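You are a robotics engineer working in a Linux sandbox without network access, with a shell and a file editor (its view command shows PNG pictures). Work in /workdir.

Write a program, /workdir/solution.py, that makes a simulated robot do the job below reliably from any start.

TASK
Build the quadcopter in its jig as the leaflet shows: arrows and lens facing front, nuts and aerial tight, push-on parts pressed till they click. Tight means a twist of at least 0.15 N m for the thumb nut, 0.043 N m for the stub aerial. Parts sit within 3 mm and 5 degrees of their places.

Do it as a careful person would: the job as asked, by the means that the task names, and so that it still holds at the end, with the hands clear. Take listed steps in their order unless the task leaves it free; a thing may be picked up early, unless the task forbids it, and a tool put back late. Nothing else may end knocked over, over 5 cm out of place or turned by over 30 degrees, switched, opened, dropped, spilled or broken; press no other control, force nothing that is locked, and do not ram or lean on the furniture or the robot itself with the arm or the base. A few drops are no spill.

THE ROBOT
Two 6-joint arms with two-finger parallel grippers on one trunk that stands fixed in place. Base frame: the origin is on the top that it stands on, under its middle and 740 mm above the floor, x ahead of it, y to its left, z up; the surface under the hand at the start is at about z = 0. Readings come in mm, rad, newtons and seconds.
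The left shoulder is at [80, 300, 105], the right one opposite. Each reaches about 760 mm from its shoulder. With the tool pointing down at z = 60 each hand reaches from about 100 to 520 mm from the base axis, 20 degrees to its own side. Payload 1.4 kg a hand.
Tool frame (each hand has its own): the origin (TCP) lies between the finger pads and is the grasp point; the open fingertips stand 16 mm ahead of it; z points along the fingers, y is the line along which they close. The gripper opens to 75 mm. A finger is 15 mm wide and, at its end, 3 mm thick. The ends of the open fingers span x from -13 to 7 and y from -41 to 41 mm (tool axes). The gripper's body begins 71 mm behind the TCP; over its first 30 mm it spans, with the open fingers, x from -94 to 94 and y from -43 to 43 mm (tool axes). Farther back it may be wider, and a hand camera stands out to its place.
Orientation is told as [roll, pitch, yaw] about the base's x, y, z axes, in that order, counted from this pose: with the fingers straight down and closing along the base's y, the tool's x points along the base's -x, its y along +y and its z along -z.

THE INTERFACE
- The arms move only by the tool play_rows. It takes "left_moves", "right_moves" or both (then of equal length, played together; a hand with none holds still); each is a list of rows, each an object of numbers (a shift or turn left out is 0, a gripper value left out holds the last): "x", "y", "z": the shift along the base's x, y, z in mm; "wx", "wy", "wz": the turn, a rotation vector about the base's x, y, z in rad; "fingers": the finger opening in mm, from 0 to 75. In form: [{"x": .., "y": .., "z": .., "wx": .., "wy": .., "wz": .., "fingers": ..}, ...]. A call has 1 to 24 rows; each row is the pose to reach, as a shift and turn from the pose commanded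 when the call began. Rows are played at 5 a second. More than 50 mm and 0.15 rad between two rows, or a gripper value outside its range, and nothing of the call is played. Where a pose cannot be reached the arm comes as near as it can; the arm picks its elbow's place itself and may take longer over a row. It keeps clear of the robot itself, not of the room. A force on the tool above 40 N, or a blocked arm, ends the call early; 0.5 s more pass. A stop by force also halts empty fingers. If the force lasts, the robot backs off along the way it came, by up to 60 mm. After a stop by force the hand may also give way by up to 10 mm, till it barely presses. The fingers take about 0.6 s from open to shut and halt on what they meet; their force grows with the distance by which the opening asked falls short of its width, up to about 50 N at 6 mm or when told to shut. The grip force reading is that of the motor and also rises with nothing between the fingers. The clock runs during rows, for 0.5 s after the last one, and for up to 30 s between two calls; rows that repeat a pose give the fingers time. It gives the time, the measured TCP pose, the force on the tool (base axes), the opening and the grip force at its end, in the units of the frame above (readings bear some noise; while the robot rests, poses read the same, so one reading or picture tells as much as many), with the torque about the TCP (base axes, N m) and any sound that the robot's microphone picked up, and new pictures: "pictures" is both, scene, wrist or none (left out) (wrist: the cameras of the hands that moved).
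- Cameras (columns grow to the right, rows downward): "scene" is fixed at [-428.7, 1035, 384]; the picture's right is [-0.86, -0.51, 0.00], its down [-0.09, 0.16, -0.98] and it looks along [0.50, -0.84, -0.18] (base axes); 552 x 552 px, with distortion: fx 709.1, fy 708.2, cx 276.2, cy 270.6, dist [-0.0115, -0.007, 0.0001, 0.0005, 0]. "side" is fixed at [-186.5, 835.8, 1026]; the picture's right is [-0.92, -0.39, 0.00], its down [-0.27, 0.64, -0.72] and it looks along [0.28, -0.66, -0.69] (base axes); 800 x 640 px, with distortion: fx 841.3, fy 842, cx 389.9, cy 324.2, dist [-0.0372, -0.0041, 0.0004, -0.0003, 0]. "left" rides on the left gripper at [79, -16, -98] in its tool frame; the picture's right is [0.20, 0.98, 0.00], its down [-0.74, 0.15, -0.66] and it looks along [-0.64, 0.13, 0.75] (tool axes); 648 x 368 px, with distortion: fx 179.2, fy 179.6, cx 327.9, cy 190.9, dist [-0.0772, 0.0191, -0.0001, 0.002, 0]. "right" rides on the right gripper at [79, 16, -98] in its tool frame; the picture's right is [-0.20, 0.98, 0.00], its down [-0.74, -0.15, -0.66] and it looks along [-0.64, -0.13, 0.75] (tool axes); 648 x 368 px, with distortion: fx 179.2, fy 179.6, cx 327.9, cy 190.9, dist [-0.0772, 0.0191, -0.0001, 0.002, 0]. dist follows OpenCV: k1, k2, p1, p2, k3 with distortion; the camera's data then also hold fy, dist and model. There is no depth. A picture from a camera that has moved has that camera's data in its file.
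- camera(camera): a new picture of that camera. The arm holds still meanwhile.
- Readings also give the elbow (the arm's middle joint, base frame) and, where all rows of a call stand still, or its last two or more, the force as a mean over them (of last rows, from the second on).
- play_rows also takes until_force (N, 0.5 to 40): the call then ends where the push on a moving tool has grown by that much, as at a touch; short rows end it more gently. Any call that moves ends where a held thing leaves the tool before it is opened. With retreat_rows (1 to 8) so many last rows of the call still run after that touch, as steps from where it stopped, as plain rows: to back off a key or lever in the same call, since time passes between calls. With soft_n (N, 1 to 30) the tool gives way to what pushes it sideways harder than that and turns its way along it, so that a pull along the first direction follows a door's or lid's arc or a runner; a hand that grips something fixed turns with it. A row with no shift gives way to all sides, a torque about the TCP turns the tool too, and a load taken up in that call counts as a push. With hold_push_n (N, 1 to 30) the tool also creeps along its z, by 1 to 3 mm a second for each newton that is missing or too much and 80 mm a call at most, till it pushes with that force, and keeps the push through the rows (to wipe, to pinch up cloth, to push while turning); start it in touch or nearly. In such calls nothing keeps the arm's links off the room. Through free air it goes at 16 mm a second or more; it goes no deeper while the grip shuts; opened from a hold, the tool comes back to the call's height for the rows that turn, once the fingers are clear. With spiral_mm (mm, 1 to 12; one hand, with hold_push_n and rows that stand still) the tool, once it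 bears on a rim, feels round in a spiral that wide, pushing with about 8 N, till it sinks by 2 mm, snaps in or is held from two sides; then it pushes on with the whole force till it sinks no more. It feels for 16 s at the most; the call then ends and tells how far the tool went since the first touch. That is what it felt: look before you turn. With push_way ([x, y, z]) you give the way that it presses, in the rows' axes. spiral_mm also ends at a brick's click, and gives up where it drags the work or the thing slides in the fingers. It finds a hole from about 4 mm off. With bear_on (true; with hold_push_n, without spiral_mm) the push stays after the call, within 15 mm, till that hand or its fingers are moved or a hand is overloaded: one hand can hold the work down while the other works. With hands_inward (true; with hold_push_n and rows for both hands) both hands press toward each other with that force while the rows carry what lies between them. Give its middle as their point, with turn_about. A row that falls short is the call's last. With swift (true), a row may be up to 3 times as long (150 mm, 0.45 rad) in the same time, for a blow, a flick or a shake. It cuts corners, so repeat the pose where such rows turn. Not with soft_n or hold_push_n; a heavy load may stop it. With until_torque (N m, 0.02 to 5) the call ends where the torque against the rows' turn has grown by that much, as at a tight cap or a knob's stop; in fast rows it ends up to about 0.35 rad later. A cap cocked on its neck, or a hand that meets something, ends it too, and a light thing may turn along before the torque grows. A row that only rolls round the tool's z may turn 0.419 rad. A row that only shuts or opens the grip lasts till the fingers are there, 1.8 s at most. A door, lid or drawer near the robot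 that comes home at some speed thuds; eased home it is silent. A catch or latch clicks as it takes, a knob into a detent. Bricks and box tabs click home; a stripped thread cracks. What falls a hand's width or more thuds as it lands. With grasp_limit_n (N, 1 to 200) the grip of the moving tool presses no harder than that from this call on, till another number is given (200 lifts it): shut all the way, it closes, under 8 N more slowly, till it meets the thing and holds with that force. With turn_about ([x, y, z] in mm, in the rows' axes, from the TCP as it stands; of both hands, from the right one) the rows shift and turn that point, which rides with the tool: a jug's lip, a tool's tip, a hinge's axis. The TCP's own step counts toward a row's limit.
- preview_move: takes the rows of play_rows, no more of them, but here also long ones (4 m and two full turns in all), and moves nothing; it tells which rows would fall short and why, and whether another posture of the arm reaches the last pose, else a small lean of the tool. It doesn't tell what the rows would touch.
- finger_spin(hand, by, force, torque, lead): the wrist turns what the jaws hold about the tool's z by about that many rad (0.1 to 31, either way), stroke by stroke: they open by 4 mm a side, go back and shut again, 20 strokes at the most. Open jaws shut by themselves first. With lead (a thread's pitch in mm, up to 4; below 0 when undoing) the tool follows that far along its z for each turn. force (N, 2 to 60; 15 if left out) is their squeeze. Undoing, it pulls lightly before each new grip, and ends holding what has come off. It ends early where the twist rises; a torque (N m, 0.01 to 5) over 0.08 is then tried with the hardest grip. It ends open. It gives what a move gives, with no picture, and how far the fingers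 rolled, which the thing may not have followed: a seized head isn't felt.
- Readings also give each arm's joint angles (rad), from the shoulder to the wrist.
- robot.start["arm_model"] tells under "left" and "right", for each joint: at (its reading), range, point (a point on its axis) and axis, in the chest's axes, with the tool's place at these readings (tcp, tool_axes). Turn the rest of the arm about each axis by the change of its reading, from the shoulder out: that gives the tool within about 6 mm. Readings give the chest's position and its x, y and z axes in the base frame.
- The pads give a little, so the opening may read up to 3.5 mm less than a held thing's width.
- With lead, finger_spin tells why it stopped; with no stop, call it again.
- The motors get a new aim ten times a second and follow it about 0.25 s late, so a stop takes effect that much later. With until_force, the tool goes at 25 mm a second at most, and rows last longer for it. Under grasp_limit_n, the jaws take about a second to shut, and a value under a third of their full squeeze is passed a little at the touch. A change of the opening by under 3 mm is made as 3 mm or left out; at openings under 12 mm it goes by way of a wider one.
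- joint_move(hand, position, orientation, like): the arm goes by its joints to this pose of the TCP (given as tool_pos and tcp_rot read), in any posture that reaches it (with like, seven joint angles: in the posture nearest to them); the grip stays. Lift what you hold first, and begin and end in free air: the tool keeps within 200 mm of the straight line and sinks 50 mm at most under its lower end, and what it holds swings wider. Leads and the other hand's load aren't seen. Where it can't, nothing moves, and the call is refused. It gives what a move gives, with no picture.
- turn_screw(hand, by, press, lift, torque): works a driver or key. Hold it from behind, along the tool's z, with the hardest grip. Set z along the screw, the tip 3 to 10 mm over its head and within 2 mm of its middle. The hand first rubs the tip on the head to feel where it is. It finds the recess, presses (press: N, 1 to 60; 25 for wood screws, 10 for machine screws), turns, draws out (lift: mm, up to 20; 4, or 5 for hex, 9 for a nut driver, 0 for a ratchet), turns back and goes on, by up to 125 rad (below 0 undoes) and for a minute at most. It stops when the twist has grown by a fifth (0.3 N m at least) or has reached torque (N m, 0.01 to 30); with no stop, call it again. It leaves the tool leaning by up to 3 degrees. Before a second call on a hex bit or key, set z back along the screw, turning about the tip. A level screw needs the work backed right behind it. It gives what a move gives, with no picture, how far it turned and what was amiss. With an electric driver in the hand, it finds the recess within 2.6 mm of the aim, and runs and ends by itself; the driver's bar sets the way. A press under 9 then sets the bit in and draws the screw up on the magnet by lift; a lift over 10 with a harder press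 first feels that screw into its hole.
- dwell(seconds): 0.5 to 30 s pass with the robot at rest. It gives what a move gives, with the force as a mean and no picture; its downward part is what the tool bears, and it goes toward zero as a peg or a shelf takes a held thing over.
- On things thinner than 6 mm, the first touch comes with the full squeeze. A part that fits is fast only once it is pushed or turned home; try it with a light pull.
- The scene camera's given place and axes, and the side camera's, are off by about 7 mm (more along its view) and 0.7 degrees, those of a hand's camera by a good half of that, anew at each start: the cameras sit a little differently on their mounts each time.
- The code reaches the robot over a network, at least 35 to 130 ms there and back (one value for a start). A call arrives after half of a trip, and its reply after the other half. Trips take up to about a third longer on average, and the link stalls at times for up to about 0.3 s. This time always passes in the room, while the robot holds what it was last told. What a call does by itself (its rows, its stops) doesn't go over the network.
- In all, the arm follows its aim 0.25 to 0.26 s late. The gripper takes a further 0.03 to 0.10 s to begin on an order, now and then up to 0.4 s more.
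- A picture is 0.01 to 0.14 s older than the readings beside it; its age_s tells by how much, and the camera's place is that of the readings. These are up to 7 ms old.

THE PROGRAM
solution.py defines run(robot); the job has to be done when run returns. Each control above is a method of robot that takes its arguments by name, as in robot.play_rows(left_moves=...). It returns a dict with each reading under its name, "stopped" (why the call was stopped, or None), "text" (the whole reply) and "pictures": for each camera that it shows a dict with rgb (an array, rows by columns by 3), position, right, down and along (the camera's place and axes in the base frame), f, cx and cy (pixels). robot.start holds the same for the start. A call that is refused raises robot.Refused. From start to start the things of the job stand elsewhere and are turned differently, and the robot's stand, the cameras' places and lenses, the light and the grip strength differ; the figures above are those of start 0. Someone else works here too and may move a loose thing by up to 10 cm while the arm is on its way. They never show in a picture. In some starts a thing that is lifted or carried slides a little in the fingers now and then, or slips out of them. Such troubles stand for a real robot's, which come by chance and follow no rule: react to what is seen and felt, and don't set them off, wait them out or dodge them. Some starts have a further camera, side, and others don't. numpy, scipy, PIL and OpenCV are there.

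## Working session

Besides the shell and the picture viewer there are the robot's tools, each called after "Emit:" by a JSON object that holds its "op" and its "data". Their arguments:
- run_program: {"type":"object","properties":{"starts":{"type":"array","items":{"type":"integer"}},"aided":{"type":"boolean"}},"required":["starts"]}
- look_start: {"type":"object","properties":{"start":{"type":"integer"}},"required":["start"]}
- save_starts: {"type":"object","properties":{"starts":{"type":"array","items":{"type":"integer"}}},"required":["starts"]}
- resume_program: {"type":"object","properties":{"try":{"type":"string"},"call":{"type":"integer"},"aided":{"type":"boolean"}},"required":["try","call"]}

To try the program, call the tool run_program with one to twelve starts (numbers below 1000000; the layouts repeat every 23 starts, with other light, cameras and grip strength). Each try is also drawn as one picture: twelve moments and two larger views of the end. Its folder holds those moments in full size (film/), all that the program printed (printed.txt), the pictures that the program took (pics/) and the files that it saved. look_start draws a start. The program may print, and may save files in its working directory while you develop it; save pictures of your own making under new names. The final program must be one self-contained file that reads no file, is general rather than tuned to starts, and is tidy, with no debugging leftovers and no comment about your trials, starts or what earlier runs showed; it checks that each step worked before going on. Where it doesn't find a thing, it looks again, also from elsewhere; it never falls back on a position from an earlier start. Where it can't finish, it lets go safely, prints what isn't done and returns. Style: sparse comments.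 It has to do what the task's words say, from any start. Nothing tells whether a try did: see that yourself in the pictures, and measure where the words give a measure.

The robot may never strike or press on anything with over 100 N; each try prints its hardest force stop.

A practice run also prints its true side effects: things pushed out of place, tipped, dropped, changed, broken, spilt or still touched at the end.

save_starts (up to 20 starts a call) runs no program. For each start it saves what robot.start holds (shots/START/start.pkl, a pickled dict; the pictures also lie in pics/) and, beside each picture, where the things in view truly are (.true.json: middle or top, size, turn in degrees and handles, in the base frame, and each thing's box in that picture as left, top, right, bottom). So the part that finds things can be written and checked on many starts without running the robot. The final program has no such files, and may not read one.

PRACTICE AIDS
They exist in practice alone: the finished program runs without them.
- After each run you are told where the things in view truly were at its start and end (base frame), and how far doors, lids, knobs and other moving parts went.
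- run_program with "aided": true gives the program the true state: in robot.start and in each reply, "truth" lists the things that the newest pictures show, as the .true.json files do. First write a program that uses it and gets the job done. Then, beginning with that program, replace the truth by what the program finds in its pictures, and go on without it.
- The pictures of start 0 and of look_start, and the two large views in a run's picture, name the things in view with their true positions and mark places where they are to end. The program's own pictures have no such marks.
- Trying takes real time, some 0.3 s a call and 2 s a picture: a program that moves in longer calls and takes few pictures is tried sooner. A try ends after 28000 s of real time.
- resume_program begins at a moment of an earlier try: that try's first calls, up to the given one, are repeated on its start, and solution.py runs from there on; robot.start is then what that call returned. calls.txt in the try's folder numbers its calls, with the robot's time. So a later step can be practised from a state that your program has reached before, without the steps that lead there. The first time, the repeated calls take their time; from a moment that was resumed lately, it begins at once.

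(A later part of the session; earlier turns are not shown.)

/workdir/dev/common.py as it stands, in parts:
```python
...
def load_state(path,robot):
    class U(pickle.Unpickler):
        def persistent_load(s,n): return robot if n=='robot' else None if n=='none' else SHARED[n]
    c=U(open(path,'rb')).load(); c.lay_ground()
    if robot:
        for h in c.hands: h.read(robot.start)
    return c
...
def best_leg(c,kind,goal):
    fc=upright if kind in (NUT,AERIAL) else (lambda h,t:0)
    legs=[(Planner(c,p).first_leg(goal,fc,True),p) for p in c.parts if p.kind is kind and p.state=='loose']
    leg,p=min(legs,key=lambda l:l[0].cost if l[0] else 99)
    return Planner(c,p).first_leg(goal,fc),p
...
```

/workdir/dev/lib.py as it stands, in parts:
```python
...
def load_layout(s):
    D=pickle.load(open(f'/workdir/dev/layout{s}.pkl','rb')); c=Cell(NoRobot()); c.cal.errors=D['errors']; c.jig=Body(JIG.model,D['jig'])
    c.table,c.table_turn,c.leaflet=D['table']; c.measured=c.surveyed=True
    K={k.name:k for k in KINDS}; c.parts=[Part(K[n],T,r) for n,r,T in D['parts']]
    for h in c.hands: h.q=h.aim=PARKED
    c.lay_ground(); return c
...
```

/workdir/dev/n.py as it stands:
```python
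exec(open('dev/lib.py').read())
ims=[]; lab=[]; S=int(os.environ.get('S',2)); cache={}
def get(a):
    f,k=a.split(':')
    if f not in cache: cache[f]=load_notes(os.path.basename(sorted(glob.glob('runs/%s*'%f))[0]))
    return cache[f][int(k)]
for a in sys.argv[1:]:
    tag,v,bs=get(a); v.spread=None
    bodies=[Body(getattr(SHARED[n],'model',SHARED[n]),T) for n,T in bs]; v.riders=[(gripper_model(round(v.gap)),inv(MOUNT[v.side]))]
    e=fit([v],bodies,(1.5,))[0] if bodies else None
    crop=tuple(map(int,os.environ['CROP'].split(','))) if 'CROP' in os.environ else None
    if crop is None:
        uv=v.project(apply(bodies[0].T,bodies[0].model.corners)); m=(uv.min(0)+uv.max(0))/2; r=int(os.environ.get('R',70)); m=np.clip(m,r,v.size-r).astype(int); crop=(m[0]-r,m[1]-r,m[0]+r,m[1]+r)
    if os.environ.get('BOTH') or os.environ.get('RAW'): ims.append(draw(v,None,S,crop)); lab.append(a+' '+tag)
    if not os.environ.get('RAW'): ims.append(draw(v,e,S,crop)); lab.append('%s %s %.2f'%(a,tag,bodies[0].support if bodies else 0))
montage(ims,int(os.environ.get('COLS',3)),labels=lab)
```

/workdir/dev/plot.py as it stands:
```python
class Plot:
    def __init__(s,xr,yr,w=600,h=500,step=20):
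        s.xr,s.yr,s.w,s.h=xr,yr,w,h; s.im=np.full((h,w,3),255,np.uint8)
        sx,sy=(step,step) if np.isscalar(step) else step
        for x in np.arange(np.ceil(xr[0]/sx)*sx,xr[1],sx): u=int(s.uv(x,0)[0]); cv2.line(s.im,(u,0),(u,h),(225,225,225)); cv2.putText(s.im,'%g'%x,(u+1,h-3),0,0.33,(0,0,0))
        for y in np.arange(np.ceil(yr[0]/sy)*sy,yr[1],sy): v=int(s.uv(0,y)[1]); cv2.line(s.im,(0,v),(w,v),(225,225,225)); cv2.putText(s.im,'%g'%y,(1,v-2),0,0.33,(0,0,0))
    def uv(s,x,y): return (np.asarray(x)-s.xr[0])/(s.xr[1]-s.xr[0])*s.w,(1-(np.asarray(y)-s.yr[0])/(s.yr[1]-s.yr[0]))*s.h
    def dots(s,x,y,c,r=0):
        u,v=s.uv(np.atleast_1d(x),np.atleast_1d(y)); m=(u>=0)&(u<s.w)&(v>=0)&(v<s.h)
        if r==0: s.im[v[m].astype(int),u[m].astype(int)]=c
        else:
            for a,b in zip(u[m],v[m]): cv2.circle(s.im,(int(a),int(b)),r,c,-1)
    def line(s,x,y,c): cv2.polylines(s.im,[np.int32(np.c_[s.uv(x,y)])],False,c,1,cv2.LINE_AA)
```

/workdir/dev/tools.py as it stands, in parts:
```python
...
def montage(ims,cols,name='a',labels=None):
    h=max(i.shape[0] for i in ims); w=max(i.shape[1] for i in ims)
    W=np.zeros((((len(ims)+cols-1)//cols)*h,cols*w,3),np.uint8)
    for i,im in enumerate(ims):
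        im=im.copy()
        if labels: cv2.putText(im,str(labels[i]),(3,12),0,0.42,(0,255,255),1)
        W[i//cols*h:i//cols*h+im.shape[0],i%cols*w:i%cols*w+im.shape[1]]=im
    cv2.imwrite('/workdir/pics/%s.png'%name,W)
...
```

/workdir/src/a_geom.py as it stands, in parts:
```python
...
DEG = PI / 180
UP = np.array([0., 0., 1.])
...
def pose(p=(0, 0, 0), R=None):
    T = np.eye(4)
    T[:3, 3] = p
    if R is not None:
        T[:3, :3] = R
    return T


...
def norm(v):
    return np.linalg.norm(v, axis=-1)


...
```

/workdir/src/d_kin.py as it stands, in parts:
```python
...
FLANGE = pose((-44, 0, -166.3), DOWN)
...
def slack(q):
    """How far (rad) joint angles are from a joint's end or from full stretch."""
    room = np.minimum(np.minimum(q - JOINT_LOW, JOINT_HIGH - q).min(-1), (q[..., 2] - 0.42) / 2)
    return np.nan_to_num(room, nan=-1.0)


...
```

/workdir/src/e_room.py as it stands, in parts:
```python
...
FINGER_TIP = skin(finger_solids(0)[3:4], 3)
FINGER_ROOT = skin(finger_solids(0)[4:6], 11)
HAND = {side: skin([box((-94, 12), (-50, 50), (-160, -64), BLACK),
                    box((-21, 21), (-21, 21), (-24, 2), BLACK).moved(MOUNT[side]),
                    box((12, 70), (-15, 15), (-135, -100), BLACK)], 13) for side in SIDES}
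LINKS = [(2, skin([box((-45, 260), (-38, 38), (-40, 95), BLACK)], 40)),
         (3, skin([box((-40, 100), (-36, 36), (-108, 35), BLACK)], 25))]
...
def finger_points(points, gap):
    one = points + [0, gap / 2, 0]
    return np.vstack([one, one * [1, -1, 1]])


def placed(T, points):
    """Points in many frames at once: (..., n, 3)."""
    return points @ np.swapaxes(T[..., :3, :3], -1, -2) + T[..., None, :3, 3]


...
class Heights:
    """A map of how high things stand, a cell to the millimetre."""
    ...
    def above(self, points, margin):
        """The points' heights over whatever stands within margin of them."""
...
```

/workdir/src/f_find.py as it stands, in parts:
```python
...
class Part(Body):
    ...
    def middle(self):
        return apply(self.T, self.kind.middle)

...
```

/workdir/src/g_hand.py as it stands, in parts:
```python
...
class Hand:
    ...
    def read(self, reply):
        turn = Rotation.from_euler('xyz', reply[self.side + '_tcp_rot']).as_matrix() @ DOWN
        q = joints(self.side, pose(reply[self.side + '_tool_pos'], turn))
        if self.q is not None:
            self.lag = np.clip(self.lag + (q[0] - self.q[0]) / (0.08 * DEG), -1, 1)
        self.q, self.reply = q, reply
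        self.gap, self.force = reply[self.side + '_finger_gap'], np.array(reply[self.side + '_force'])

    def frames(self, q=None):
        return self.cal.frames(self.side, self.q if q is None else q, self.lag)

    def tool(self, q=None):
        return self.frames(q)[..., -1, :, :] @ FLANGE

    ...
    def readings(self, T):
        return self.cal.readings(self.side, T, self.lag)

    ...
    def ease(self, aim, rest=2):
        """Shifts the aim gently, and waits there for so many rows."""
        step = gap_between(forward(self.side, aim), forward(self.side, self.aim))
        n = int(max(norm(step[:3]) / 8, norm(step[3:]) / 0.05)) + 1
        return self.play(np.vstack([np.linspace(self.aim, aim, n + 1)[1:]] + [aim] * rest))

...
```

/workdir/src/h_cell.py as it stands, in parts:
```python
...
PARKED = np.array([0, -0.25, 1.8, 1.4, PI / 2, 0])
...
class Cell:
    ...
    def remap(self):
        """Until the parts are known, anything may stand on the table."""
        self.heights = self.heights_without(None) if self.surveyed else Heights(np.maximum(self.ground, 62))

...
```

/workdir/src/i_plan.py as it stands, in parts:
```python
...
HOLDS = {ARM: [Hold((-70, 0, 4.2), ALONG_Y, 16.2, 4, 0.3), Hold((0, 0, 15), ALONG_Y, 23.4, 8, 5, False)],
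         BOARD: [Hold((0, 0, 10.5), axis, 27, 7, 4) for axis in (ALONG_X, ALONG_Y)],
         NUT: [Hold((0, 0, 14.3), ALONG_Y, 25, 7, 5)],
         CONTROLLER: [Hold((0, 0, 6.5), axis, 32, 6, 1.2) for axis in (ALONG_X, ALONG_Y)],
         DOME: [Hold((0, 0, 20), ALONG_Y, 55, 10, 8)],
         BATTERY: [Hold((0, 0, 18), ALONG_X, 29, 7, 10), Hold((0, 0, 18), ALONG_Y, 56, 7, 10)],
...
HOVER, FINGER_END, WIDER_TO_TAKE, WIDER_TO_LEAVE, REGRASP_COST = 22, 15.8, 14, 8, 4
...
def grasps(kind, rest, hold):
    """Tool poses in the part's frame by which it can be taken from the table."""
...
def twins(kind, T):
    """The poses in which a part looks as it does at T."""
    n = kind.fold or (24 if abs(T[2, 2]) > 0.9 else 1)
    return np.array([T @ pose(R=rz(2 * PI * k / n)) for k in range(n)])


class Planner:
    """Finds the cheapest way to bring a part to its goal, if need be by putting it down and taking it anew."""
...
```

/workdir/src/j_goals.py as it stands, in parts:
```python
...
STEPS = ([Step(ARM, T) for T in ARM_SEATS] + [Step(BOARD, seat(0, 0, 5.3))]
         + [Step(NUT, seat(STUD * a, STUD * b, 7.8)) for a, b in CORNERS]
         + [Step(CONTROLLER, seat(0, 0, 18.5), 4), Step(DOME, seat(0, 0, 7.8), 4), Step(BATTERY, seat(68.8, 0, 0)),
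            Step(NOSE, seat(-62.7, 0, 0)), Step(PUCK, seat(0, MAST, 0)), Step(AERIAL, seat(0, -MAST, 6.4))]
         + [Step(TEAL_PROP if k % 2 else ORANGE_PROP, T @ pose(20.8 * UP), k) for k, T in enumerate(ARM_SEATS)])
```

```bash
cd /workdir; grep -v "^jig\|^held\|^hover\|^down\|^left #" runs/028_start0/log.txt | cut -c1-200 | head -130
```

```text
== flight controller [ 543.9  -388.41] right True tilt 18/18
closed #1 sup 0.64 ext 338 match 0.46 shown 0.99 [-0.4  0.8 -0.  -0.  -0.  -0.4] gap 31.2 F [-0.1  0.2  2. ] [ 0.1 -0.4  0.5 -0.  -0.1  0.3]
lined up [ 0.1  0.3  7.9  0.1 -0.2 -0.1] [-0.77  1.46 -2.11  2.39 -1.32 -2.01]
[[384.0, -81.0, 61.0], -90.0, 1, [56.0, 66.0]]
lowered [-0.1 -0.1  1.4  0.1 -0.2 -0.1] gap 31.2 F [0.1 0.3 3.4] False
[[383.0, -81.0, 55.0], -90.0, 1, [50.0, 60.0]]
 F 4 [-0.1 -0.6  1.2 -0.2  0.2 -0.1] gap 31.2 F [-0.9  0.   4.3] 
 F 8 [ 0.1 -1.1  0.3 -0.4  0.4 -0.1] gap 31.2 F [ 0.6 -0.5  8. ] 
 F 12 [ 0.2 -1.3 -0.  -0.7  0.7 -0.1] gap 31.2 F [-0.2  0.7 12.5] 
 F 15 [ 0.3 -1.7 -0.5 -1.   1.  -0.1] gap 31.2 F [ 0.  -0.3 14.8] 
 F 18 [ 0.  -1.8 -1.6 -1.1  1.1 -0.1] gap 31.2 F [-2.2 -1.7 16.4] heard: snap
['stopped', 'text', 'time_s', 'chest position', 'chest axes', 'heard', 'truth', 'pictures']
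seated [-0.1  0.1  0.8 -0.6  1.1  0.1] [[384.0, -81.0, 54.0], -90.0, 1, [49.0, 59.0]]
left [[384.0, -81.0, 54.0], -90.0, 0, [49.0, 58.0]]
== dome cover [ 239.55 -215.62] right True tilt 0/0
closed #9 sup 0.73 ext 227 match 0.55 shown 1.00 [ 0.3 -0.3 -0.   0.  -0.  -0.1] gap 53.8 F [ 0.7 -0.1  0.7] [ 0.7  0.6  1.2  0.1 -0.2  0.3]
lined up [-0.1  0.2 21.9  0.  -0.  -0.1] [ 0.32  0.96  0.27 -0.04  1.72  1.26]
[[384.0, -81.0, 81.0], 42.0, 1, [60.0, 101.0]]
lowered [ 0.3 -0.2  0.5 -0.  -0.1  0.1] gap 53.8 F [-0.6  0.6  3. ] False
[[384.0, -81.0, 60.0], 43.0, 1, [39.0, 80.0]]
 F 4 [-0.1 -0.   0.1  0.  -0.   0.2] gap 53.8 F [-0.5 -0.9  4. ] 
 F 8 [-0.2 -0.  -0.3 -0.1  0.2  0.2] gap 53.8 F [0.4 0.3 7.6] 
 F 12 [-0.8  0.5 -1.2  0.   0.4  0.5] gap 53.8 F [-0.1  0.6 13. ] 
 F 15 [-0.9  0.4 -1.6 -0.1  0.5  0.6] gap 53.8 F [-0.2 -0.4 16.1] 
 F 18 [-1.   0.2 -2.4 -0.3  0.7  0.6] gap 53.8 F [ 0.7  0.2 17.5] 
 F 21 [-1.4  0.3 -3.5 -0.3  0.9  0.6] gap 53.8 F [-1.4  0.2 20.1] heard: snap
['stopped', 'text', 'time_s', 'chest position', 'chest axes', 'heard', 'truth', 'pictures']
seated [-0.1  0.5 -0.  -0.3  0.4  0.4] [[385.0, -81.0, 58.0], 43.0, 0, [38.0, 78.0]]
left [[385.0, -81.0, 58.0], 43.0, 0, [38.0, 78.0]]
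== battery [480.63 199.23] left True tilt 27/27
closed #17 sup 0.69 ext 354 match 0.56 shown 1.00 [ 0.5  0.9  0.   0.  -0.   0.3] gap 55.4 F [-0.5 -0.6 -0.5] [ 1.6 -1.   1.8 -0.1 -0.3 -0.1]
lined up [-0.9  0.6  9.5  0.3  0.1  0.1] [ 1.15 -3.36  3.61 -4.88  0.19  0.67]
[[453.0, -79.0, 51.0], 90.0, 1, [37.0, 64.0]]
lowered [-1.6 -0.2  8.4 -0.2 -0.1 -0.1] gap 55.4 F [ 1.6 -2.3  2.1] True
[[453.0, -78.0, 51.0], 90.0, 0, [38.0, 64.0]]
 F 4 [-1.   2.6  6.7 -0.3 -1.1 -0.2] gap 55.4 F [ 1.1 -1.5  4.2] 
 F 8 [-0.1  2.7  4.5 -0.3 -1.9 -0.4] gap 55.4 F [0.8 0.  6.8] 
 F 12 [ 0.7  3.6  1.1 -0.1 -2.4 -0.6] gap 55.4 F [ 1.   0.4 10.1] 
 F 15 [ 0.8  4.5 -0.   0.4 -3.2 -0.8] gap 55.4 F [ 0.4 -1.5 13.4] 
 F 18 [ 0.6  5.  -2.   1.  -3.8 -1.5] gap 55.4 F [ 0.9 -1.  16.5] 
 F 21 [ 0.   6.4 -5.   1.9 -4.7 -2.4] gap 55.4 F [ 2.3 -2.9 18.6] 
 F 24 [ 0.3  6.5 -6.9  2.7 -5.5 -3.4] gap 55.4 F [ 0.4 -2.2 22.7] 
seated [ 5.4  4.2  5.8  2.5 -8.3 -3.4] [[458.0, -76.0, 48.0], 87.0, 8, [32.0, 65.0]]
left [[453.0, -76.0, 47.0], 89.0, 9, [30.0, 64.0]]
== nose camera [147.85 115.11] right True tilt 9/9
slow  [-0.86  0.82  0.83  1.01  1.15 -0.73] [-0.86  0.84  0.79  1.04  1.15 -0.73]
then [-0.86  0.82  0.83  1.01  1.15 -0.73]
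closed #25 sup 0.37 ext 163 match 0.04 shown 0.97 [-0.1  0.8  0.  -0.  -0.  -0.1] gap 21.1 F [-1.3  0.3  0.2] [-0.5 -0.5 -0.4 -0.1  0.1 -0.4]
lined up [ 0.5 -0.1  7.4 -0.1 -0.2 -0.3] [-0.7  -1.13 -0.58  1.72  1.69  0.28]
[[318.0, -80.0, 50.0], -90.0, 1, [38.0, 63.0]]
lowered [-0.1  0.6 -0.   0.1  0.   0.3] gap 21.1 F [-1.5 -1.4  2.5] False
[[318.0, -80.0, 43.0], -89.0, 1, [31.0, 55.0]]
 F 4 [ 0.2  0.2 -0.1  0.  -0.1  0.2] gap 21.1 F [0.7 0.1 4.5] 
 F 8 [ 0.3 -0.2 -0.8 -0.3  0.2  0.5] gap 21.1 F [ 0.6 -0.5  7.3] 
 F 12 [ 0.3 -0.5 -1.6 -0.4  0.4  0.6] gap 21.1 F [-0.7 -0.3 10.7] 
 F 15 [ 0.7 -0.7 -2.9 -0.5  0.3  0.7] gap 21.1 F [-1.1 -0.7 13.7] heard: snap
['stopped', 'text', 'time_s', 'chest position', 'chest axes', 'heard', 'truth', 'pictures']
seated [ 1.2 -0.3 -1.2 -0.1  0.2  0.8] [[318.0, -80.0, 42.0], -89.0, 1, [30.0, 54.0]]
left [[318.0, -80.0, 42.0], -89.0, 0, [30.0, 54.0]]
== positioning puck [ 408.03 -252.1 ] right False tilt 0/0
closed #33 sup 0.54 ext 198 match 0.47 shown 0.99 [-0.   0.8  0.   0.  -0.  -0.1] gap 24.2 F [0.4 0.4 0.9] [-0.5 -1.4 -0.4  0.  -0.  -0.2]
== positioning puck [ 194.   -103.97] left True tilt 44/36
FAULT the positioning puck is not where it was
== positioning puck [ 196.94 -105.67] left True tilt 44/36
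FAULT the positioning puck is not where it was
== positioning puck [ 197.29 -105.96] left True tilt 44/36
FAULT the positioning puck is not where it was
== positioning puck [ 197.32 -105.8 ] left True tilt 44/36
FAULT the positioning puck is not where it was
== positioning puck [ 197.61 -105.8 ] left True tilt 44/36
FAULT the positioning puck is not where it was
Traceback (most recent call last):
  File "solution.py", line 1818, in run
    leg,p=fetch(c,H,kind,c.jig.T@T); h=leg.hand; goal=leg.target
    ^^^^^
TypeError: cannot unpack non-iterable NoneType object
== orange propeller [ 415.79 -439.11] right True tilt 18/18
closed #41 sup 0.81 ext 141 match 0.35 shown 0.94 [ 0.9 -0.5  0.  -0.   0.  -0.4] gap 12.0 F [ 0.7 -0.3  0.5] [-1.2  0.3 -0.3 -0.   0.3  0.1]
lined up [ 0.8  0.3 10.2 -0.1 -0.2  0.1] [ 0.37 -0.15  1.36 -1.39  0.3   1.79]
[[472.0, -350.0, 9.0], -137.0, 0, [0.0, 17.0]]
lowered [ 0.6  0.8 10.3 -0.1 -0.1  0.3] gap 12.0 F [-0.1 -0.2  0.2] True
[[472.0, -350.0, 9.0], -137.0, 0, [0.0, 17.0]]
 F 4 [-1.5 -0.7  4.9 -0.8  0.6 -0.1] gap 12.0 F [ 0.4 -0.3  3.2] 
 F 8 [-1.8 -0.8  4.  -0.9  0.7 -0.3] gap 12.0 F [ 0.  -0.6  7.4] 
 F 12 [-1.9 -0.7  2.8 -1.   0.6 -0.2] gap 12.0 F [-0.5  0.5 11.5] 
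 F 15 [-1.9 -0.9  2.3 -1.   0.3 -0.2] gap 12.0 F [-0.6 -0.5 15.1] 
 F 18 [-1.8 -1.3  1.7 -1.2  0.2 -0.3] gap 12.0 F [-0.2  0.  17.4] 
 F 21 [-2.4 -2.   0.6 -1.5  0.1 -0.3] gap 12.0 F [ 0.4 -0.2 20.4] 
 F 24 [-3.5 -2.6 -1.  -1.9  0.1 -0.2] gap 12.0 F [-1.2 -0.4 22.5] 
seated [-0.9 -0.9  5.4 -1.2 -0.8 -0.6] [[472.0, -350.0, 9.0], -137.0, 0, [0.0, 17.0]]
left [[472.0, -350.0, 9.0], -137.0, 0, [0.0, 17.0]]
== teal propeller [ 466.64 -348.78] right True tilt 9/9
closed #49 sup 0.67 ext 159 match 0.51 shown 0.92 [ 0.2  1.  -0.  -0.   0.   0.2] gap 12.0 F [0.3 0.  0.3] [-0.4 -1.1 -0.5 -0.1  0.2 -0. ]
lined up [ 0.3 -0.4  9.3 -0.  -0.   0.1] [-0.53  0.39  0.24 -0.97  0.17  3.52]
[[464.0, -162.0, 68.0], 134.0, 0, [60.0, 77.0]]
lowered [ 0.2 -0.8  1.4  0.  -0.4 -0.2] gap 12.0 F [ 0.  -0.9  3.4] False
[[464.0, -162.0, 61.0], 134.0, 1, [52.0, 70.0]]
 F 4 [ 0.1 -0.7  1.2 -0.1 -0.1 -0.4] gap 12.0 F [-0.5 -0.3  4.7] 
 F 8 [ 0.2 -1.2  0.4 -0.2 -0.2 -0.4] gap 12.0 F [ 0.5 -0.6  8.4] 
 F 12 [ 0.1 -1.4 -0.3 -0.3 -0.1 -0.6] gap 12.0 F [ 0.1  0.1 11.1] 
 F 15 [-0.  -1.4 -0.8 -0.3 -0.1 -0.6] gap 12.0 F [ 0.   0.5 15.7] 
 F 18 [ 0.  -1.2 -2.2 -0.4  0.  -0.9] gap 12.0 F [-1.2 -0.1 17.9] heard: snap
['stopped', 'text', 'time_s', 'chest position', 'chest axes', 'heard', 'truth', 'pictures']
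seated [-0.1  0.4  0.8 -0.1 -0.1 -0.7] [[464.0, -161.0, 60.0], 133.0, 0, [51.0, 68.0]]
left [[464.0, -161.0, 60.0], 133.0, 0, [51.0, 68.0]]
```

```bash
cd /workdir; grep -n "#\(1[6-9]\|2[0-3]\|3[2-9]\|4[0-7]\) " runs/028_start0/log.txt | cut -c1-170; S=2 R=90 COLS=4 python dev/n.py 028:17 028:20 028:21 028:22 028:33 028:34 028:35 028:36 028:41 028:44 028:45 028:46
```

```text
45:hover #16 sup 0.81 ext 359 match 0.65 shown 1.00 [ 0.6  0.  -0.   0.  -0.  -0.5] gap 70.2 F [-0.2  0.5  0.5]
46:closed #17 sup 0.69 ext 354 match 0.56 shown 1.00 [ 0.5  0.9  0.   0.  -0.   0.3] gap 55.4 F [-0.5 -0.6 -0.5] [ 1.6 -1.   1.8 -0.1 -0.3 -0.1]
47:jig #18 sup 0.58 ext 734 [-1.2  1.2 -0.4 -0.   0.2 -0. ] [-0.2 -0.4  0.   0.   0.   0.2]
48:held #19 sup 0.63 ext 245 match 0.24 shown 1.00 [-0.  -0.   0.3 -0.  -0.2  0. ]
49:jig #20 sup 0.59 ext 723 [-1.2  0.7 -0.1 -0.   0.1 -0.1] [-0.2 -0.3 -0.   0.   0.   0.2]
50:held #21 sup 0.64 ext 239 match 0.24 shown 1.00 [-0.1 -0.   0.  -0.  -0.2  0. ]
62:jig #22 sup 0.08 ext 748 [-0.1  0.7  1.2  0.1 -0.1  0.1] [ 0.4 -0.   0.  -0.   0.   0.1]
63:held #23 sup 0.01 ext 101 match 0.03 shown 1.00 [-0.  0. -0.  0. -0. -0.]
89:hover #32 sup 0.66 ext 189 match 0.59 shown 1.00 [ 1.  -0.2 -0.   0.  -0.   0.2] gap 40.0 F [-0.4  0.   0.6]
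90:closed #33 sup 0.54 ext 198 match 0.47 shown 0.99 [-0.   0.8  0.   0.  -0.  -0.1] gap 24.2 F [0.4 0.4 0.9] [-0.5 -1.4 -0.4  0.  -0.  -0.2]
92:left #34 sup 0.66 ext 192 match 0.54 shown 1.00 [ 3.5 -0.7 -0.   0.   0.  -4.5]
94:hover #35 sup 0.28 ext 104 match 0.63 shown 1.00 [ 0.4 -0.3 -0.  -0.   0.  -0.7] gap 39.3 F [0.2 0.4 0.6]
97:hover #36 sup 0.22 ext 104 match 0.65 shown 1.00 [ 0.  -0.4  0.   0.  -0.   0. ] gap 39.3 F [-0.7  0.8 -0.2]
100:hover #37 sup 0.25 ext 104 match 0.56 shown 1.00 [ 0.1  0.2 -0.  -0.   0.  -0.3] gap 39.3 F [ 0.   0.1 -0.4]
103:hover #38 sup 0.26 ext 104 match 0.58 shown 1.00 [ 0.4  0.6 -0.  -0.   0.  -0.7] gap 39.3 F [ 0.  -0.3  0.3]
106:hover #39 sup 0.22 ext 103 match 0.66 shown 1.00 [-0.1 -1.4  0.   0.  -0.   0.1] gap 39.3 F [ 0.4  0.6 -0.8]
114:hover #40 sup 0.93 ext 181 match 0.54 shown 1.00 [ 0.7  1.1  0.  -0.   0.   0. ] gap 26.0 F [-0.6 -1.1 -0.2]
115:closed #41 sup 0.81 ext 141 match 0.35 shown 0.94 [ 0.9 -0.5  0.  -0.   0.  -0.4] gap 12.0 F [ 0.7 -0.3  0.5] [-1.2  0.3 -0.3 -0.   0.3  0.1]
116:jig #42 sup 0.66 ext 348 [ 0.4 -0.2  0.6  0.  -0.   0.1] [ 0.2 -0.1 -0.  -0.  -0.  -0.5]
117:held #43 sup 0.72 ext 143 match 0.42 shown 0.93 [-0.1 -0.  -0.1 -0.1  0.   0. ]
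118:jig #44 sup 0.64 ext 341 [ 0.2 -0.1  0.7 -0.  -0.   0.1] [ 0.4 -0.1 -0.  -0.  -0.  -0.6]
119:held #45 sup 0.72 ext 143 match 0.38 shown 0.93 [-0.1  0.   0.1 -0.1  0.   0. ]
131:jig #46 sup 0.65 ext 318 [ 0.8 -0.3  0.8 -0.  -0.1  0.1] [ 0.5  0.1  0.  -0.  -0.  -0.5]
132:held #47 sup 0.67 ext 143 match 0.39 shown 0.93 [-0.1  0.   0.1 -0.  -0.   0. ]
```

View /workdir/pics/a.png

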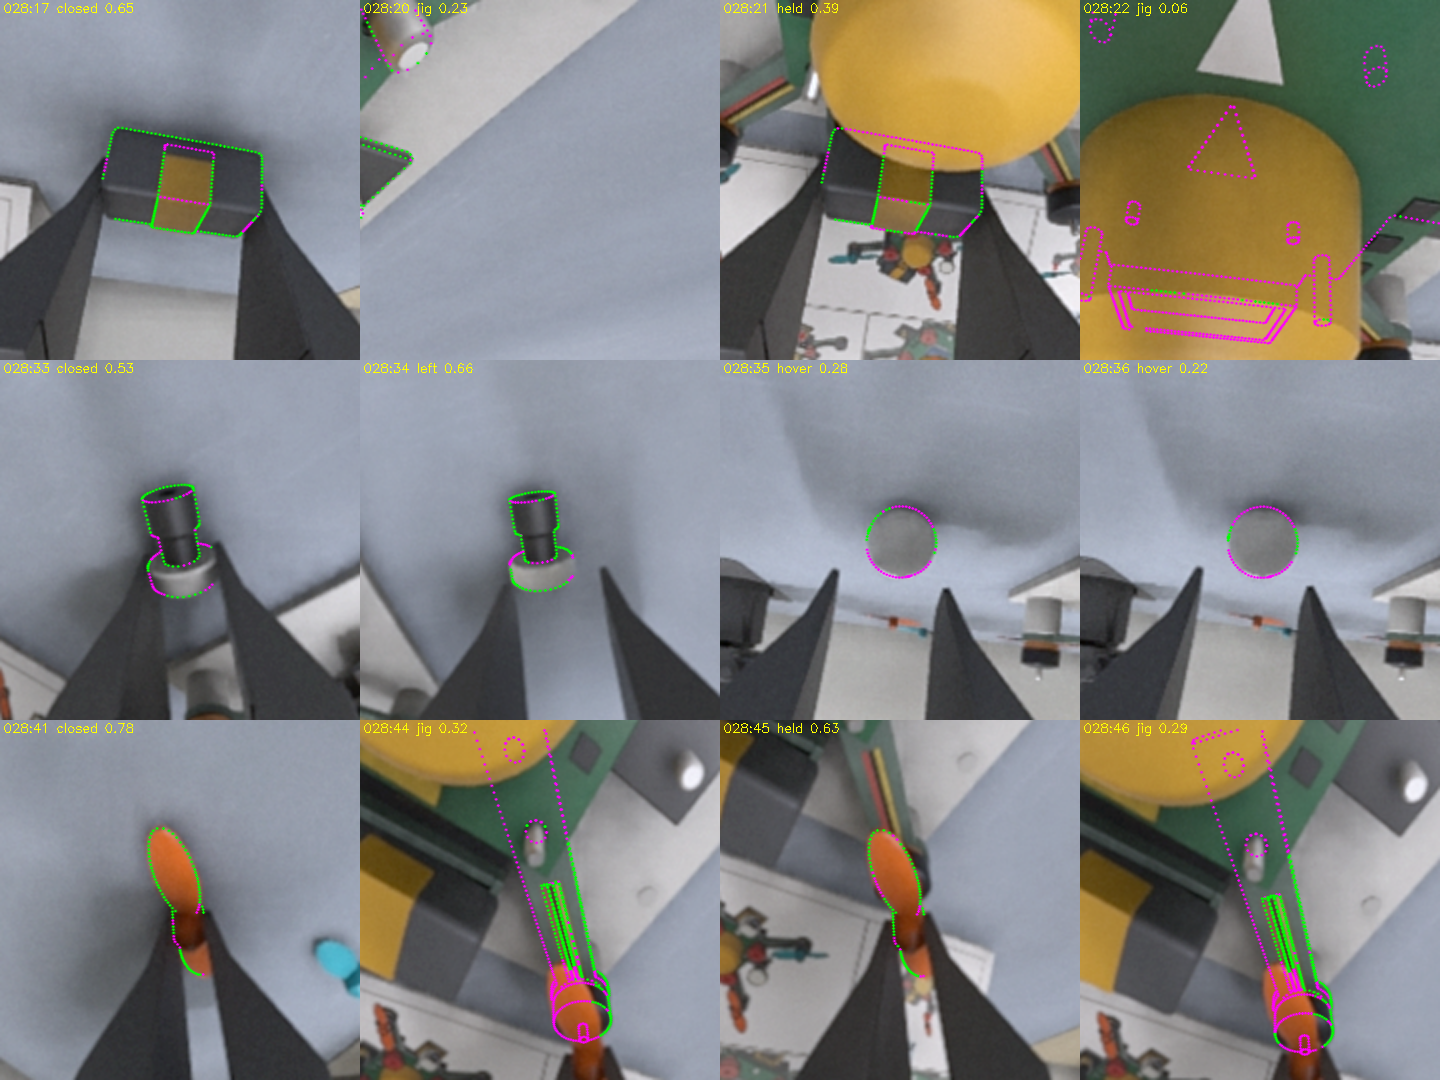

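```bash
cd /workdir; cat > /tmp/p.py <<'E'
exec(open('dev/lib.py').read())
import time
def cell_for(s):
    if s<8: c=load_layout(s)
    else:
        f=glob.glob('runs/02[12]_start%d/ck_*_stock.pkl'%s)[0]; c=load_state(f,None)
        for h in c.hands: h.q=h.aim=PARKED
    return c
if __name__=='__main__':
  for s in map(int,sys.argv[1:]):
    c=cell_for(s); out=[]; t0=time.time()
    for k,(kind,T,host) in enumerate(STEPS):
        goal=c.jig.T@T; legs=[]
        for it in range(5):
            if not any(p.kind is kind and p.state=='loose' for p in c.parts): leg=None; p=None; break
            leg,p=best_leg(c,kind,goal)
            if leg is None: break
            legs.append('%s%d/%d'%(leg.hand.side[0],*[round(np.arccos(min(1,-(X@leg.grasp)[2,2]))/DEG) for X in (leg.source,leg.target)]))
            p.T,p.rest=leg.target,leg.rest
            if leg.last: break
            c.remap()
        if leg is None: out.append('**%s NONE %s**'%(kind.name,None if p is None else (p.middle()[:2].round(),p.rest)))
        else: out.append('>'.join(legs))
        if p is not None: p.T,p.state=goal,'fitted'
        c.remap()
    print(s,'%.0fs'%(time.time()-t0),' '.join(out),flush=True)
E
(python /tmp/p.py 0 1 2 3 4 5 6 7 8 9 10 11 > /tmp/pa.txt 2>&1 & python /tmp/p.py 12 13 14 15 16 17 18 19 20 21 22 > /tmp/pb.txt 2>&1; wait); cat /tmp/pa.txt /tmp/pb.txt | sed 's/array//g; s/np.int64//g'
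```

```text
0 17s l0/0>r9/9 r0/0 r18/18 l0/0>r0/0 r0/0 l0/0 l0/0>r0/0 l0/0>r0/0 l0/0 r18/18 r0/0 l27/27 r9/9 r0/0>l44/36 **stub aerial NONE (([355., 321.]), 1)** r18/18 r0/0 r0/0 **teal propeller NONE (([ 272., -509.]), 0)**
1 11s l0/0 l9/9 l0/0 r9/9 l9/9 l0/0 l0/0 l0/0 l0/0 r0/0>l0/0 r36/36 l36/36>l9/9 **nose camera NONE (([596., 365.]), 0)** r40/40>l0/0 l0/0 r36/36 r9/9 r36/36 r36/36
2 9s l0/0 l9/9 l0/0 l0/0 l0/0 l0/0 l0/0 l0/0 l0/0 l0/0 r18/18 l9/9 l0/0>l9/9 r0/0>l44/36 l0/0 r0/0>l0/0 l18/18 r9/9 **teal propeller NONE (([ 661., -195.]), 0)**
3 15s l0/0 l9/9 l0/0>l0/0 **motor arm NONE (([73., 30.]), 0)** r0/0 l0/0 l0/0 l0/0 l0/0 **flight controller NONE (([ 142., -352.]), 0)** r0/0 l9/9 l9/9 l0/0>l44/36 **stub aerial NONE (([385., 467.]), 1)** r27/27 r0/0 l27/27>l0/0 **teal propeller NONE (([  45., -135.]), 0)**
4 12s l0/0 l18/18 l0/0 l9/9>r0/0 r9/9 l0/0 l0/0>r0/0 l0/0 l0/0 l9/9 r9/9 l18/18 **nose camera NONE None** r0/0>l44/36 l0/0>r0/0 r36/36 r0/0 r0/0 **teal propeller NONE (([ 278., -439.]), 0)**
5 13s r9/9 r0/0 l18/18 l9/9>r0/0 r0/0 l0/0 l0/0>r0/0 l0/0>r0/0 l0/0 r0/0 r0/0 r36/36 l9/9 r0/0>l44/36 **stub aerial NONE (([263., 223.]), 1)** r18/18 r0/0 r0/0 r0/0
6 10s l0/0 l9/9 l27/27 l27/27 r9/9 l0/0 **thumb nut NONE (([362., 273.]), 0)** l0/0 l0/0 r18/18 r18/18 l18/18 l9/9 l44/36 **stub aerial NONE (([272., 310.]), 1)** r0/0>l9/9 r18/18 r0/0 r18/18
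7 11s l0/0 l9/9 l9/9 l9/9 r9/9 l0/0 l0/0 l0/0 **thumb nut NONE (([130., 315.]), 0)** r9/9 r9/9 l9/9 l27/27>r9/9 l44/36 **stub aerial NONE (([246., 434.]), 1)** r36/36 r9/9 r9/9>l0/0 r9/9
8 11s l0/0 l18/18 l0/0 l9/9 r0/0 l0/0 l0/0>r0/0 l0/0 l0/0 r0/0 r18/18 l18/18 l18/18 r0/0>l44/36 **stub aerial NONE (([519., 342.]), 1)** r27/27 r0/0 r18/18 **teal propeller NONE (([ 489., -119.]), 0)**
9 11s l0/0 l9/9 l9/9 **motor arm NONE (([665., 381.]), 0)** l0/0 l0/0 l0/0 l0/0 l0/0 r18/18 r36/36>l9/9 l0/0 l9/9 r0/0>l44/36 l0/0 r36/36 r9/9 r0/0 l9/9
10 15s r27/27 r18/18 l0/0>r0/0 l9/9 r0/0 l0/0>r0/0 l0/0>r0/0 l0/0>r0/0 l0/0 r0/0 r0/0 l9/9>r9/9 l9/9 r44/36 l0/0>r0/0 r18/18 r0/0 **orange propeller NONE (([ 583., -327.]), 0)** r9/9
11 13s r9/9 r18/18 l27/27>r0/0 l18/18 r0/0 l0/0>r0/0 l0/0>r0/0 l0/0>r0/0 l0/0 **flight controller NONE (([ 657., -480.]), 0)** r9/9 l36/36 l18/18 r0/0>l44/36 **stub aerial NONE (([433., 359.]), 1)** r18/18 r0/0 **orange propeller NONE (([ 546., -383.]), 0)** r27/27
12 12s l0/0 l9/9 l9/9 l9/9>l0/0 l0/0 l0/0 l0/0 l0/0 l0/0 r9/9 r0/0>l9/9 l9/9 **nose camera NONE (([618., 305.]), 0)** r0/0>l44/36 l0/0 r27/27 r0/0 r0/0 l9/9
13 17s r9/9 r18/18 l0/0>r0/0 l18/18>r0/0 r18/18 l0/0>r0/0 l0/0>r0/0 l9/9>r0/0 l9/9>r0/0 r9/9>r0/0 r0/0 l27/27 l9/9 r28/52 l0/0>r0/0 r18/18 r0/0 r0/0 r0/0
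14 11s l0/0 l9/9 l0/0>l0/0 l27/27>l0/0 r18/18>l9/9 l0/0 l0/0 l0/0 l0/0 r9/9 r9/9 l18/18 l9/9 r0/0>l44/36 l0/0 r36/36 r9/9 r9/9 r9/9
15 8s l0/0 l0/0>r0/0 l0/0>l0/0 l9/9>l0/0 r9/9 l0/0 l0/0 l0/0 l0/0 r9/9 l9/9 l9/9 l27/27 **positioning puck NONE (([399., -98.]), 1)** l0/0 r36/36 r0/0 r0/0 l0/0
16 9s l0/0 l0/0 l0/0 l18/18 r18/18 l0/0 l0/0 l0/0 l9/9>l0/0 r18/18 r18/18 l9/9 l9/9 r32/48 **stub aerial NONE (([483., 398.]), 1)** l9/9 l36/36 r0/0 **teal propeller NONE (([ 467., -384.]), 0)**
17 12s r9/9 r0/0 l0/0>r0/0 l0/0>r0/0 r0/0 l0/0>r0/0 l0/0>r0/0 l0/0>r0/0 l0/0 r27/27>r0/0 r0/0 r9/9 l9/9 r44/36 l0/0>r0/0 r18/18 r0/0 r9/9 r18/18
18 17s r9/9 r18/18 r27/27 l9/9 **power board NONE (([ 648., -404.]), 0)** l0/0>r0/0 l0/0>r0/0 l0/0>r0/0 l0/0 r0/0 r0/0 l36/36 l9/9>r9/9 r14/14>l44/36 **stub aerial NONE (([288., 256.]), 1)** r18/18 r0/0 r27/27>r0/0 r0/0
19 8s l0/0 l9/9 l0/0 **motor arm NONE (([133., 449.]), 0)** l0/0 l0/0 l0/0 l0/0 l0/0 **flight controller NONE (([ 504., -457.]), 0)** l0/0 l9/9 l18/18 r28/52 l0/0 r27/27 r9/9 r0/0 r27/27
20 13s **motor arm NONE (([128., 202.]), 0)** r0/0 r18/18 l0/0>r0/0 l0/0>r0/0 r0/0 l0/0>r0/0 l0/0>r0/0 l0/0 r9/9 r0/0 **battery NONE (([634., 207.]), 0)** l9/9 r32/48 l0/0>r0/0 r18/18 r0/0 **orange propeller NONE (([ 595., -376.]), 0)** r0/0
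21 6s l0/0 l9/9 l0/0 l9/9>l0/0 r9/9 l0/0 l0/0>r0/0 l0/0 l0/0 l9/9 r18/18 l18/18 l9/9 r32/48 l0/0 r36/36 r9/9 r0/0 **teal propeller NONE (([ 517., -423.]), 0)**
22 13s r0/0 r18/18 l0/0>r0/0 r0/0>r0/0 **power board NONE None** l0/0 l0/0>r0/0 l0/0>r0/0 l0/0 r0/0 r0/0 r27/27 l9/9 r0/0>l44/36 l0/0>r0/0 r18/18 r0/0 r0/0 r0/0
```

```bash
cd /workdir; cat > /tmp/d.py <<'E'
exec(open('/tmp/p.py').read().split("if __name__")[0])
def why(c,p):
    P=Planner(c,p); out=[]
    for h in c.hands:
      for hi,hold in enumerate(HOLDS[p.kind]):
        g=grasps(p.kind,p.rest,hold)
        if not len(g): continue
        tools=(twins(p.kind,p.T)@g[:,None]).reshape(-1,4,4); q=h.readings(tools); ease=np.minimum(slack(q),slack(h.readings(pose(HOVER*UP)@tools))); ok=ease>0.035
        if not ok.any(): out.append('%s%d noIK(%.2f)'%(h.side[0],hi,ease.max())); continue
        fr=h.frames(q[ok]); tool=fr[:,-1]@FLANGE; gap=min(75,hold.width+WIDER_TO_TAKE); H=P.heights
        r=np.stack([H.above(placed(tool,finger_points(FINGER_TIP,gap)),2).min(-1),H.above(placed(tool,finger_points(FINGER_ROOT,gap)),6).min(-1)-3,H.above(placed(tool,HAND[h.side]),6).min(-1)-3]+[H.above(placed(fr[:,k],pts),6).min(-1)-10 for k,pts in LINKS],1)
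        k=r.min(1).argmax(); out.append('%s%d ik%d free%d best%s tilt%d'%(h.side[0],hi,ok.sum(),(r.min(1)>-0.2).sum(),r[k].round(),np.arccos(min(1,-tool[k,2,2]))/DEG))
    return '; '.join(out)
if __name__=='__main__':
  ims=[];lab=[]
  for a in sys.argv[1:]:
    s,x,y=map(int,a.split(',')); c=cell_for(s); p=min(c.parts,key=lambda p:norm(p.middle()[:2]-[x,y])); print(s,p.kind.name,p.middle().round(),why(c,p))
    m=c.heights.map; im=cv2.applyColorMap(np.uint8(np.clip(np.sqrt(m)*16,0,255)),cv2.COLORMAP_JET)[:,:,::-1].copy()
    cx,cy=(p.middle()[:2]-Heights.ORIGIN).astype(int); cv2.circle(im,(int(cx),int(cy)),55,(255,255,255),1)
    im=im[cy-150:cy+150,cx-150:cx+150]; ims.append(np.ascontiguousarray(im.transpose(1,0,2)[::-1,::-1])); lab.append(a+' '+p.kind.name[:12])
  montage(ims,5,labels=lab)
E
python /tmp/d.py 0,272,-509 2,661,-195 3,45,-135 4,278,-439 8,489,-119 10,583,-327 11,546,-383 16,467,-384 20,595,-376 21,517,-423 1,596,365 12,618,305 9,665,381 11,657,-480 18,648,-404 20,634,207 3,73,30 3,142,-352 7,130,315 19,133,449 20,128,202 6,362,273 15,399,-98 19,504,-457 0,355,321
```

```text
0 teal propeller [ 272. -509.    7.] l0 noIK(-1.00); r0 ik18 free0 best[   4.   20.   43.  136. -728.] tilt17
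2 teal propeller [ 661. -195.    7.] l0 noIK(-1.00); r0 noIK(-0.41)
3 teal propeller [  45. -135.    7.] l0 ik10 free0 best[   4.   -6. -893. -823.  -28.] tilt0; r0 ik18 free0 best[  4.  27. -95.  25. 108.] tilt17
4 teal propeller [ 278. -439.    7.] l0 noIK(-1.00); r0 ik16 free0 best[   4. -793. -776.   21.  120.] tilt35
8 teal propeller [ 489. -119.    7.] l0 noIK(-0.18); r0 ik22 free0 best[ -3.   4.  26. 147.  11.] tilt8
10 orange propeller [ 583. -327.    7.] l0 noIK(-1.00); r0 ik6 free0 best[  4. -40.   4. 132. 120.] tilt36
11 orange propeller [ 546. -383.    7.] l0 noIK(-1.00); r0 ik16 free0 best[  4.  27. -28. 137. 145.] tilt18
16 teal propeller [ 467. -384.    7.] l0 noIK(-1.00); r0 ik10 free0 best[   4. -796. -780.  147.  120.] tilt35
20 orange propeller [ 595. -376.    7.] l0 noIK(-1.00); r0 noIK(-1.00)
21 teal propeller [ 517. -423.    7.] l0 noIK(-1.00); r0 ik8 free0 best[   4.   28. -805.  155.  144.] tilt9
1 nose camera [596. 365.  12.] l0 noIK(-1.00); r0 noIK(-1.00)
12 nose camera [618. 305.  12.] l0 ik2 free0 best[   8. -163. -142.   39. -141.] tilt26; r0 noIK(-1.00)
9 motor arm [665. 381.   7.] l0 noIK(-1.00); l1 noIK(-1.00); r0 noIK(-1.00); r1 noIK(-1.00)
11 flight controller [ 657. -480.    4.] l0 noIK(-1.00); l1 noIK(-1.00); r0 noIK(-1.00); r1 noIK(-0.38)
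18 power board [ 648. -404.    3.] l0 noIK(-1.00); l1 noIK(-1.00); r0 noIK(-1.00); r1 ik1 free0 best[  4.  23. -68. 132. 120.] tilt35
20 battery [634. 207.  13.] l0 ik2 free0 best[ 10.  29.   5. 118. -25.] tilt35; l1 noIK(-1.00); r0 noIK(-1.00); r1 noIK(-1.00)
3 motor arm [73. 30.  7.] l0 ik7 free0 best[  0. -17. -14.  27. 127.] tilt26; l1 ik7 free0 best[ -67. -940. -908.   54.   98.] tilt35; r0 ik5 free0 best[   0.  -12. -903.  138.   10.] tilt9; r1 ik7 free0 best[ -66.  -80. -878.   94.   33.] tilt18
3 flight controller [ 142. -352.    4.] l0 noIK(-1.00); l1 noIK(-1.00); r0 ik13 free0 best[  1. -30. -41. 106.  45.] tilt27; r1 ik14 free0 best[   1. -119.  -94.   -2.   80.] tilt8
7 thumb nut [130. 315.  12.] l0 ik294 free0 best[  5.  -6. -29. 113.  15.] tilt36; r0 noIK(-0.00)
19 motor arm [133. 449.   7.] l0 ik7 free0 best[-60. -36. -74.  50.  68.] tilt0; l1 ik9 free0 best[-40. -32. -93.  31.  96.] tilt17; r0 noIK(-1.00); r1 noIK(-1.00)
20 motor arm [128. 202.   7.] l0 ik13 free0 best[  0. -33.  -3.  47.  66.] tilt18; l1 ik14 free0 best[-51. -29. -44.  81. 123.] tilt9; r0 ik1 free0 best[   0. -103.  -83.  141.   14.] tilt26; r1 ik4 free0 best[-51. -26.  28. 112. 121.] tilt36
6 thumb nut [362. 273.  12.] l0 ik264 free226 best[  7.  32.  60. 158. 121.] tilt0; r0 noIK(-0.50)
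15 positioning puck [399. -98.  12.] l0 ik15 free0 best[ -3.   7.  28. 128. 118.] tilt13; r0 ik9 free0 best[ -2.  15.  53. 146.  57.] tilt0
19 flight controller [ 504. -457.    4.] l0 noIK(-1.00); l1 noIK(-1.00); r0 ik4 free0 best[   1. -875. -824. -617. -753.] tilt9; r1 ik7 free0 best[  1. -13.  11. 104.  74.] tilt36
0 stub aerial [355. 321.   7.] l0 ik28 free5 best[  1.  19.  32. 145.  87.] tilt14; r0 noIK(-0.40)
```

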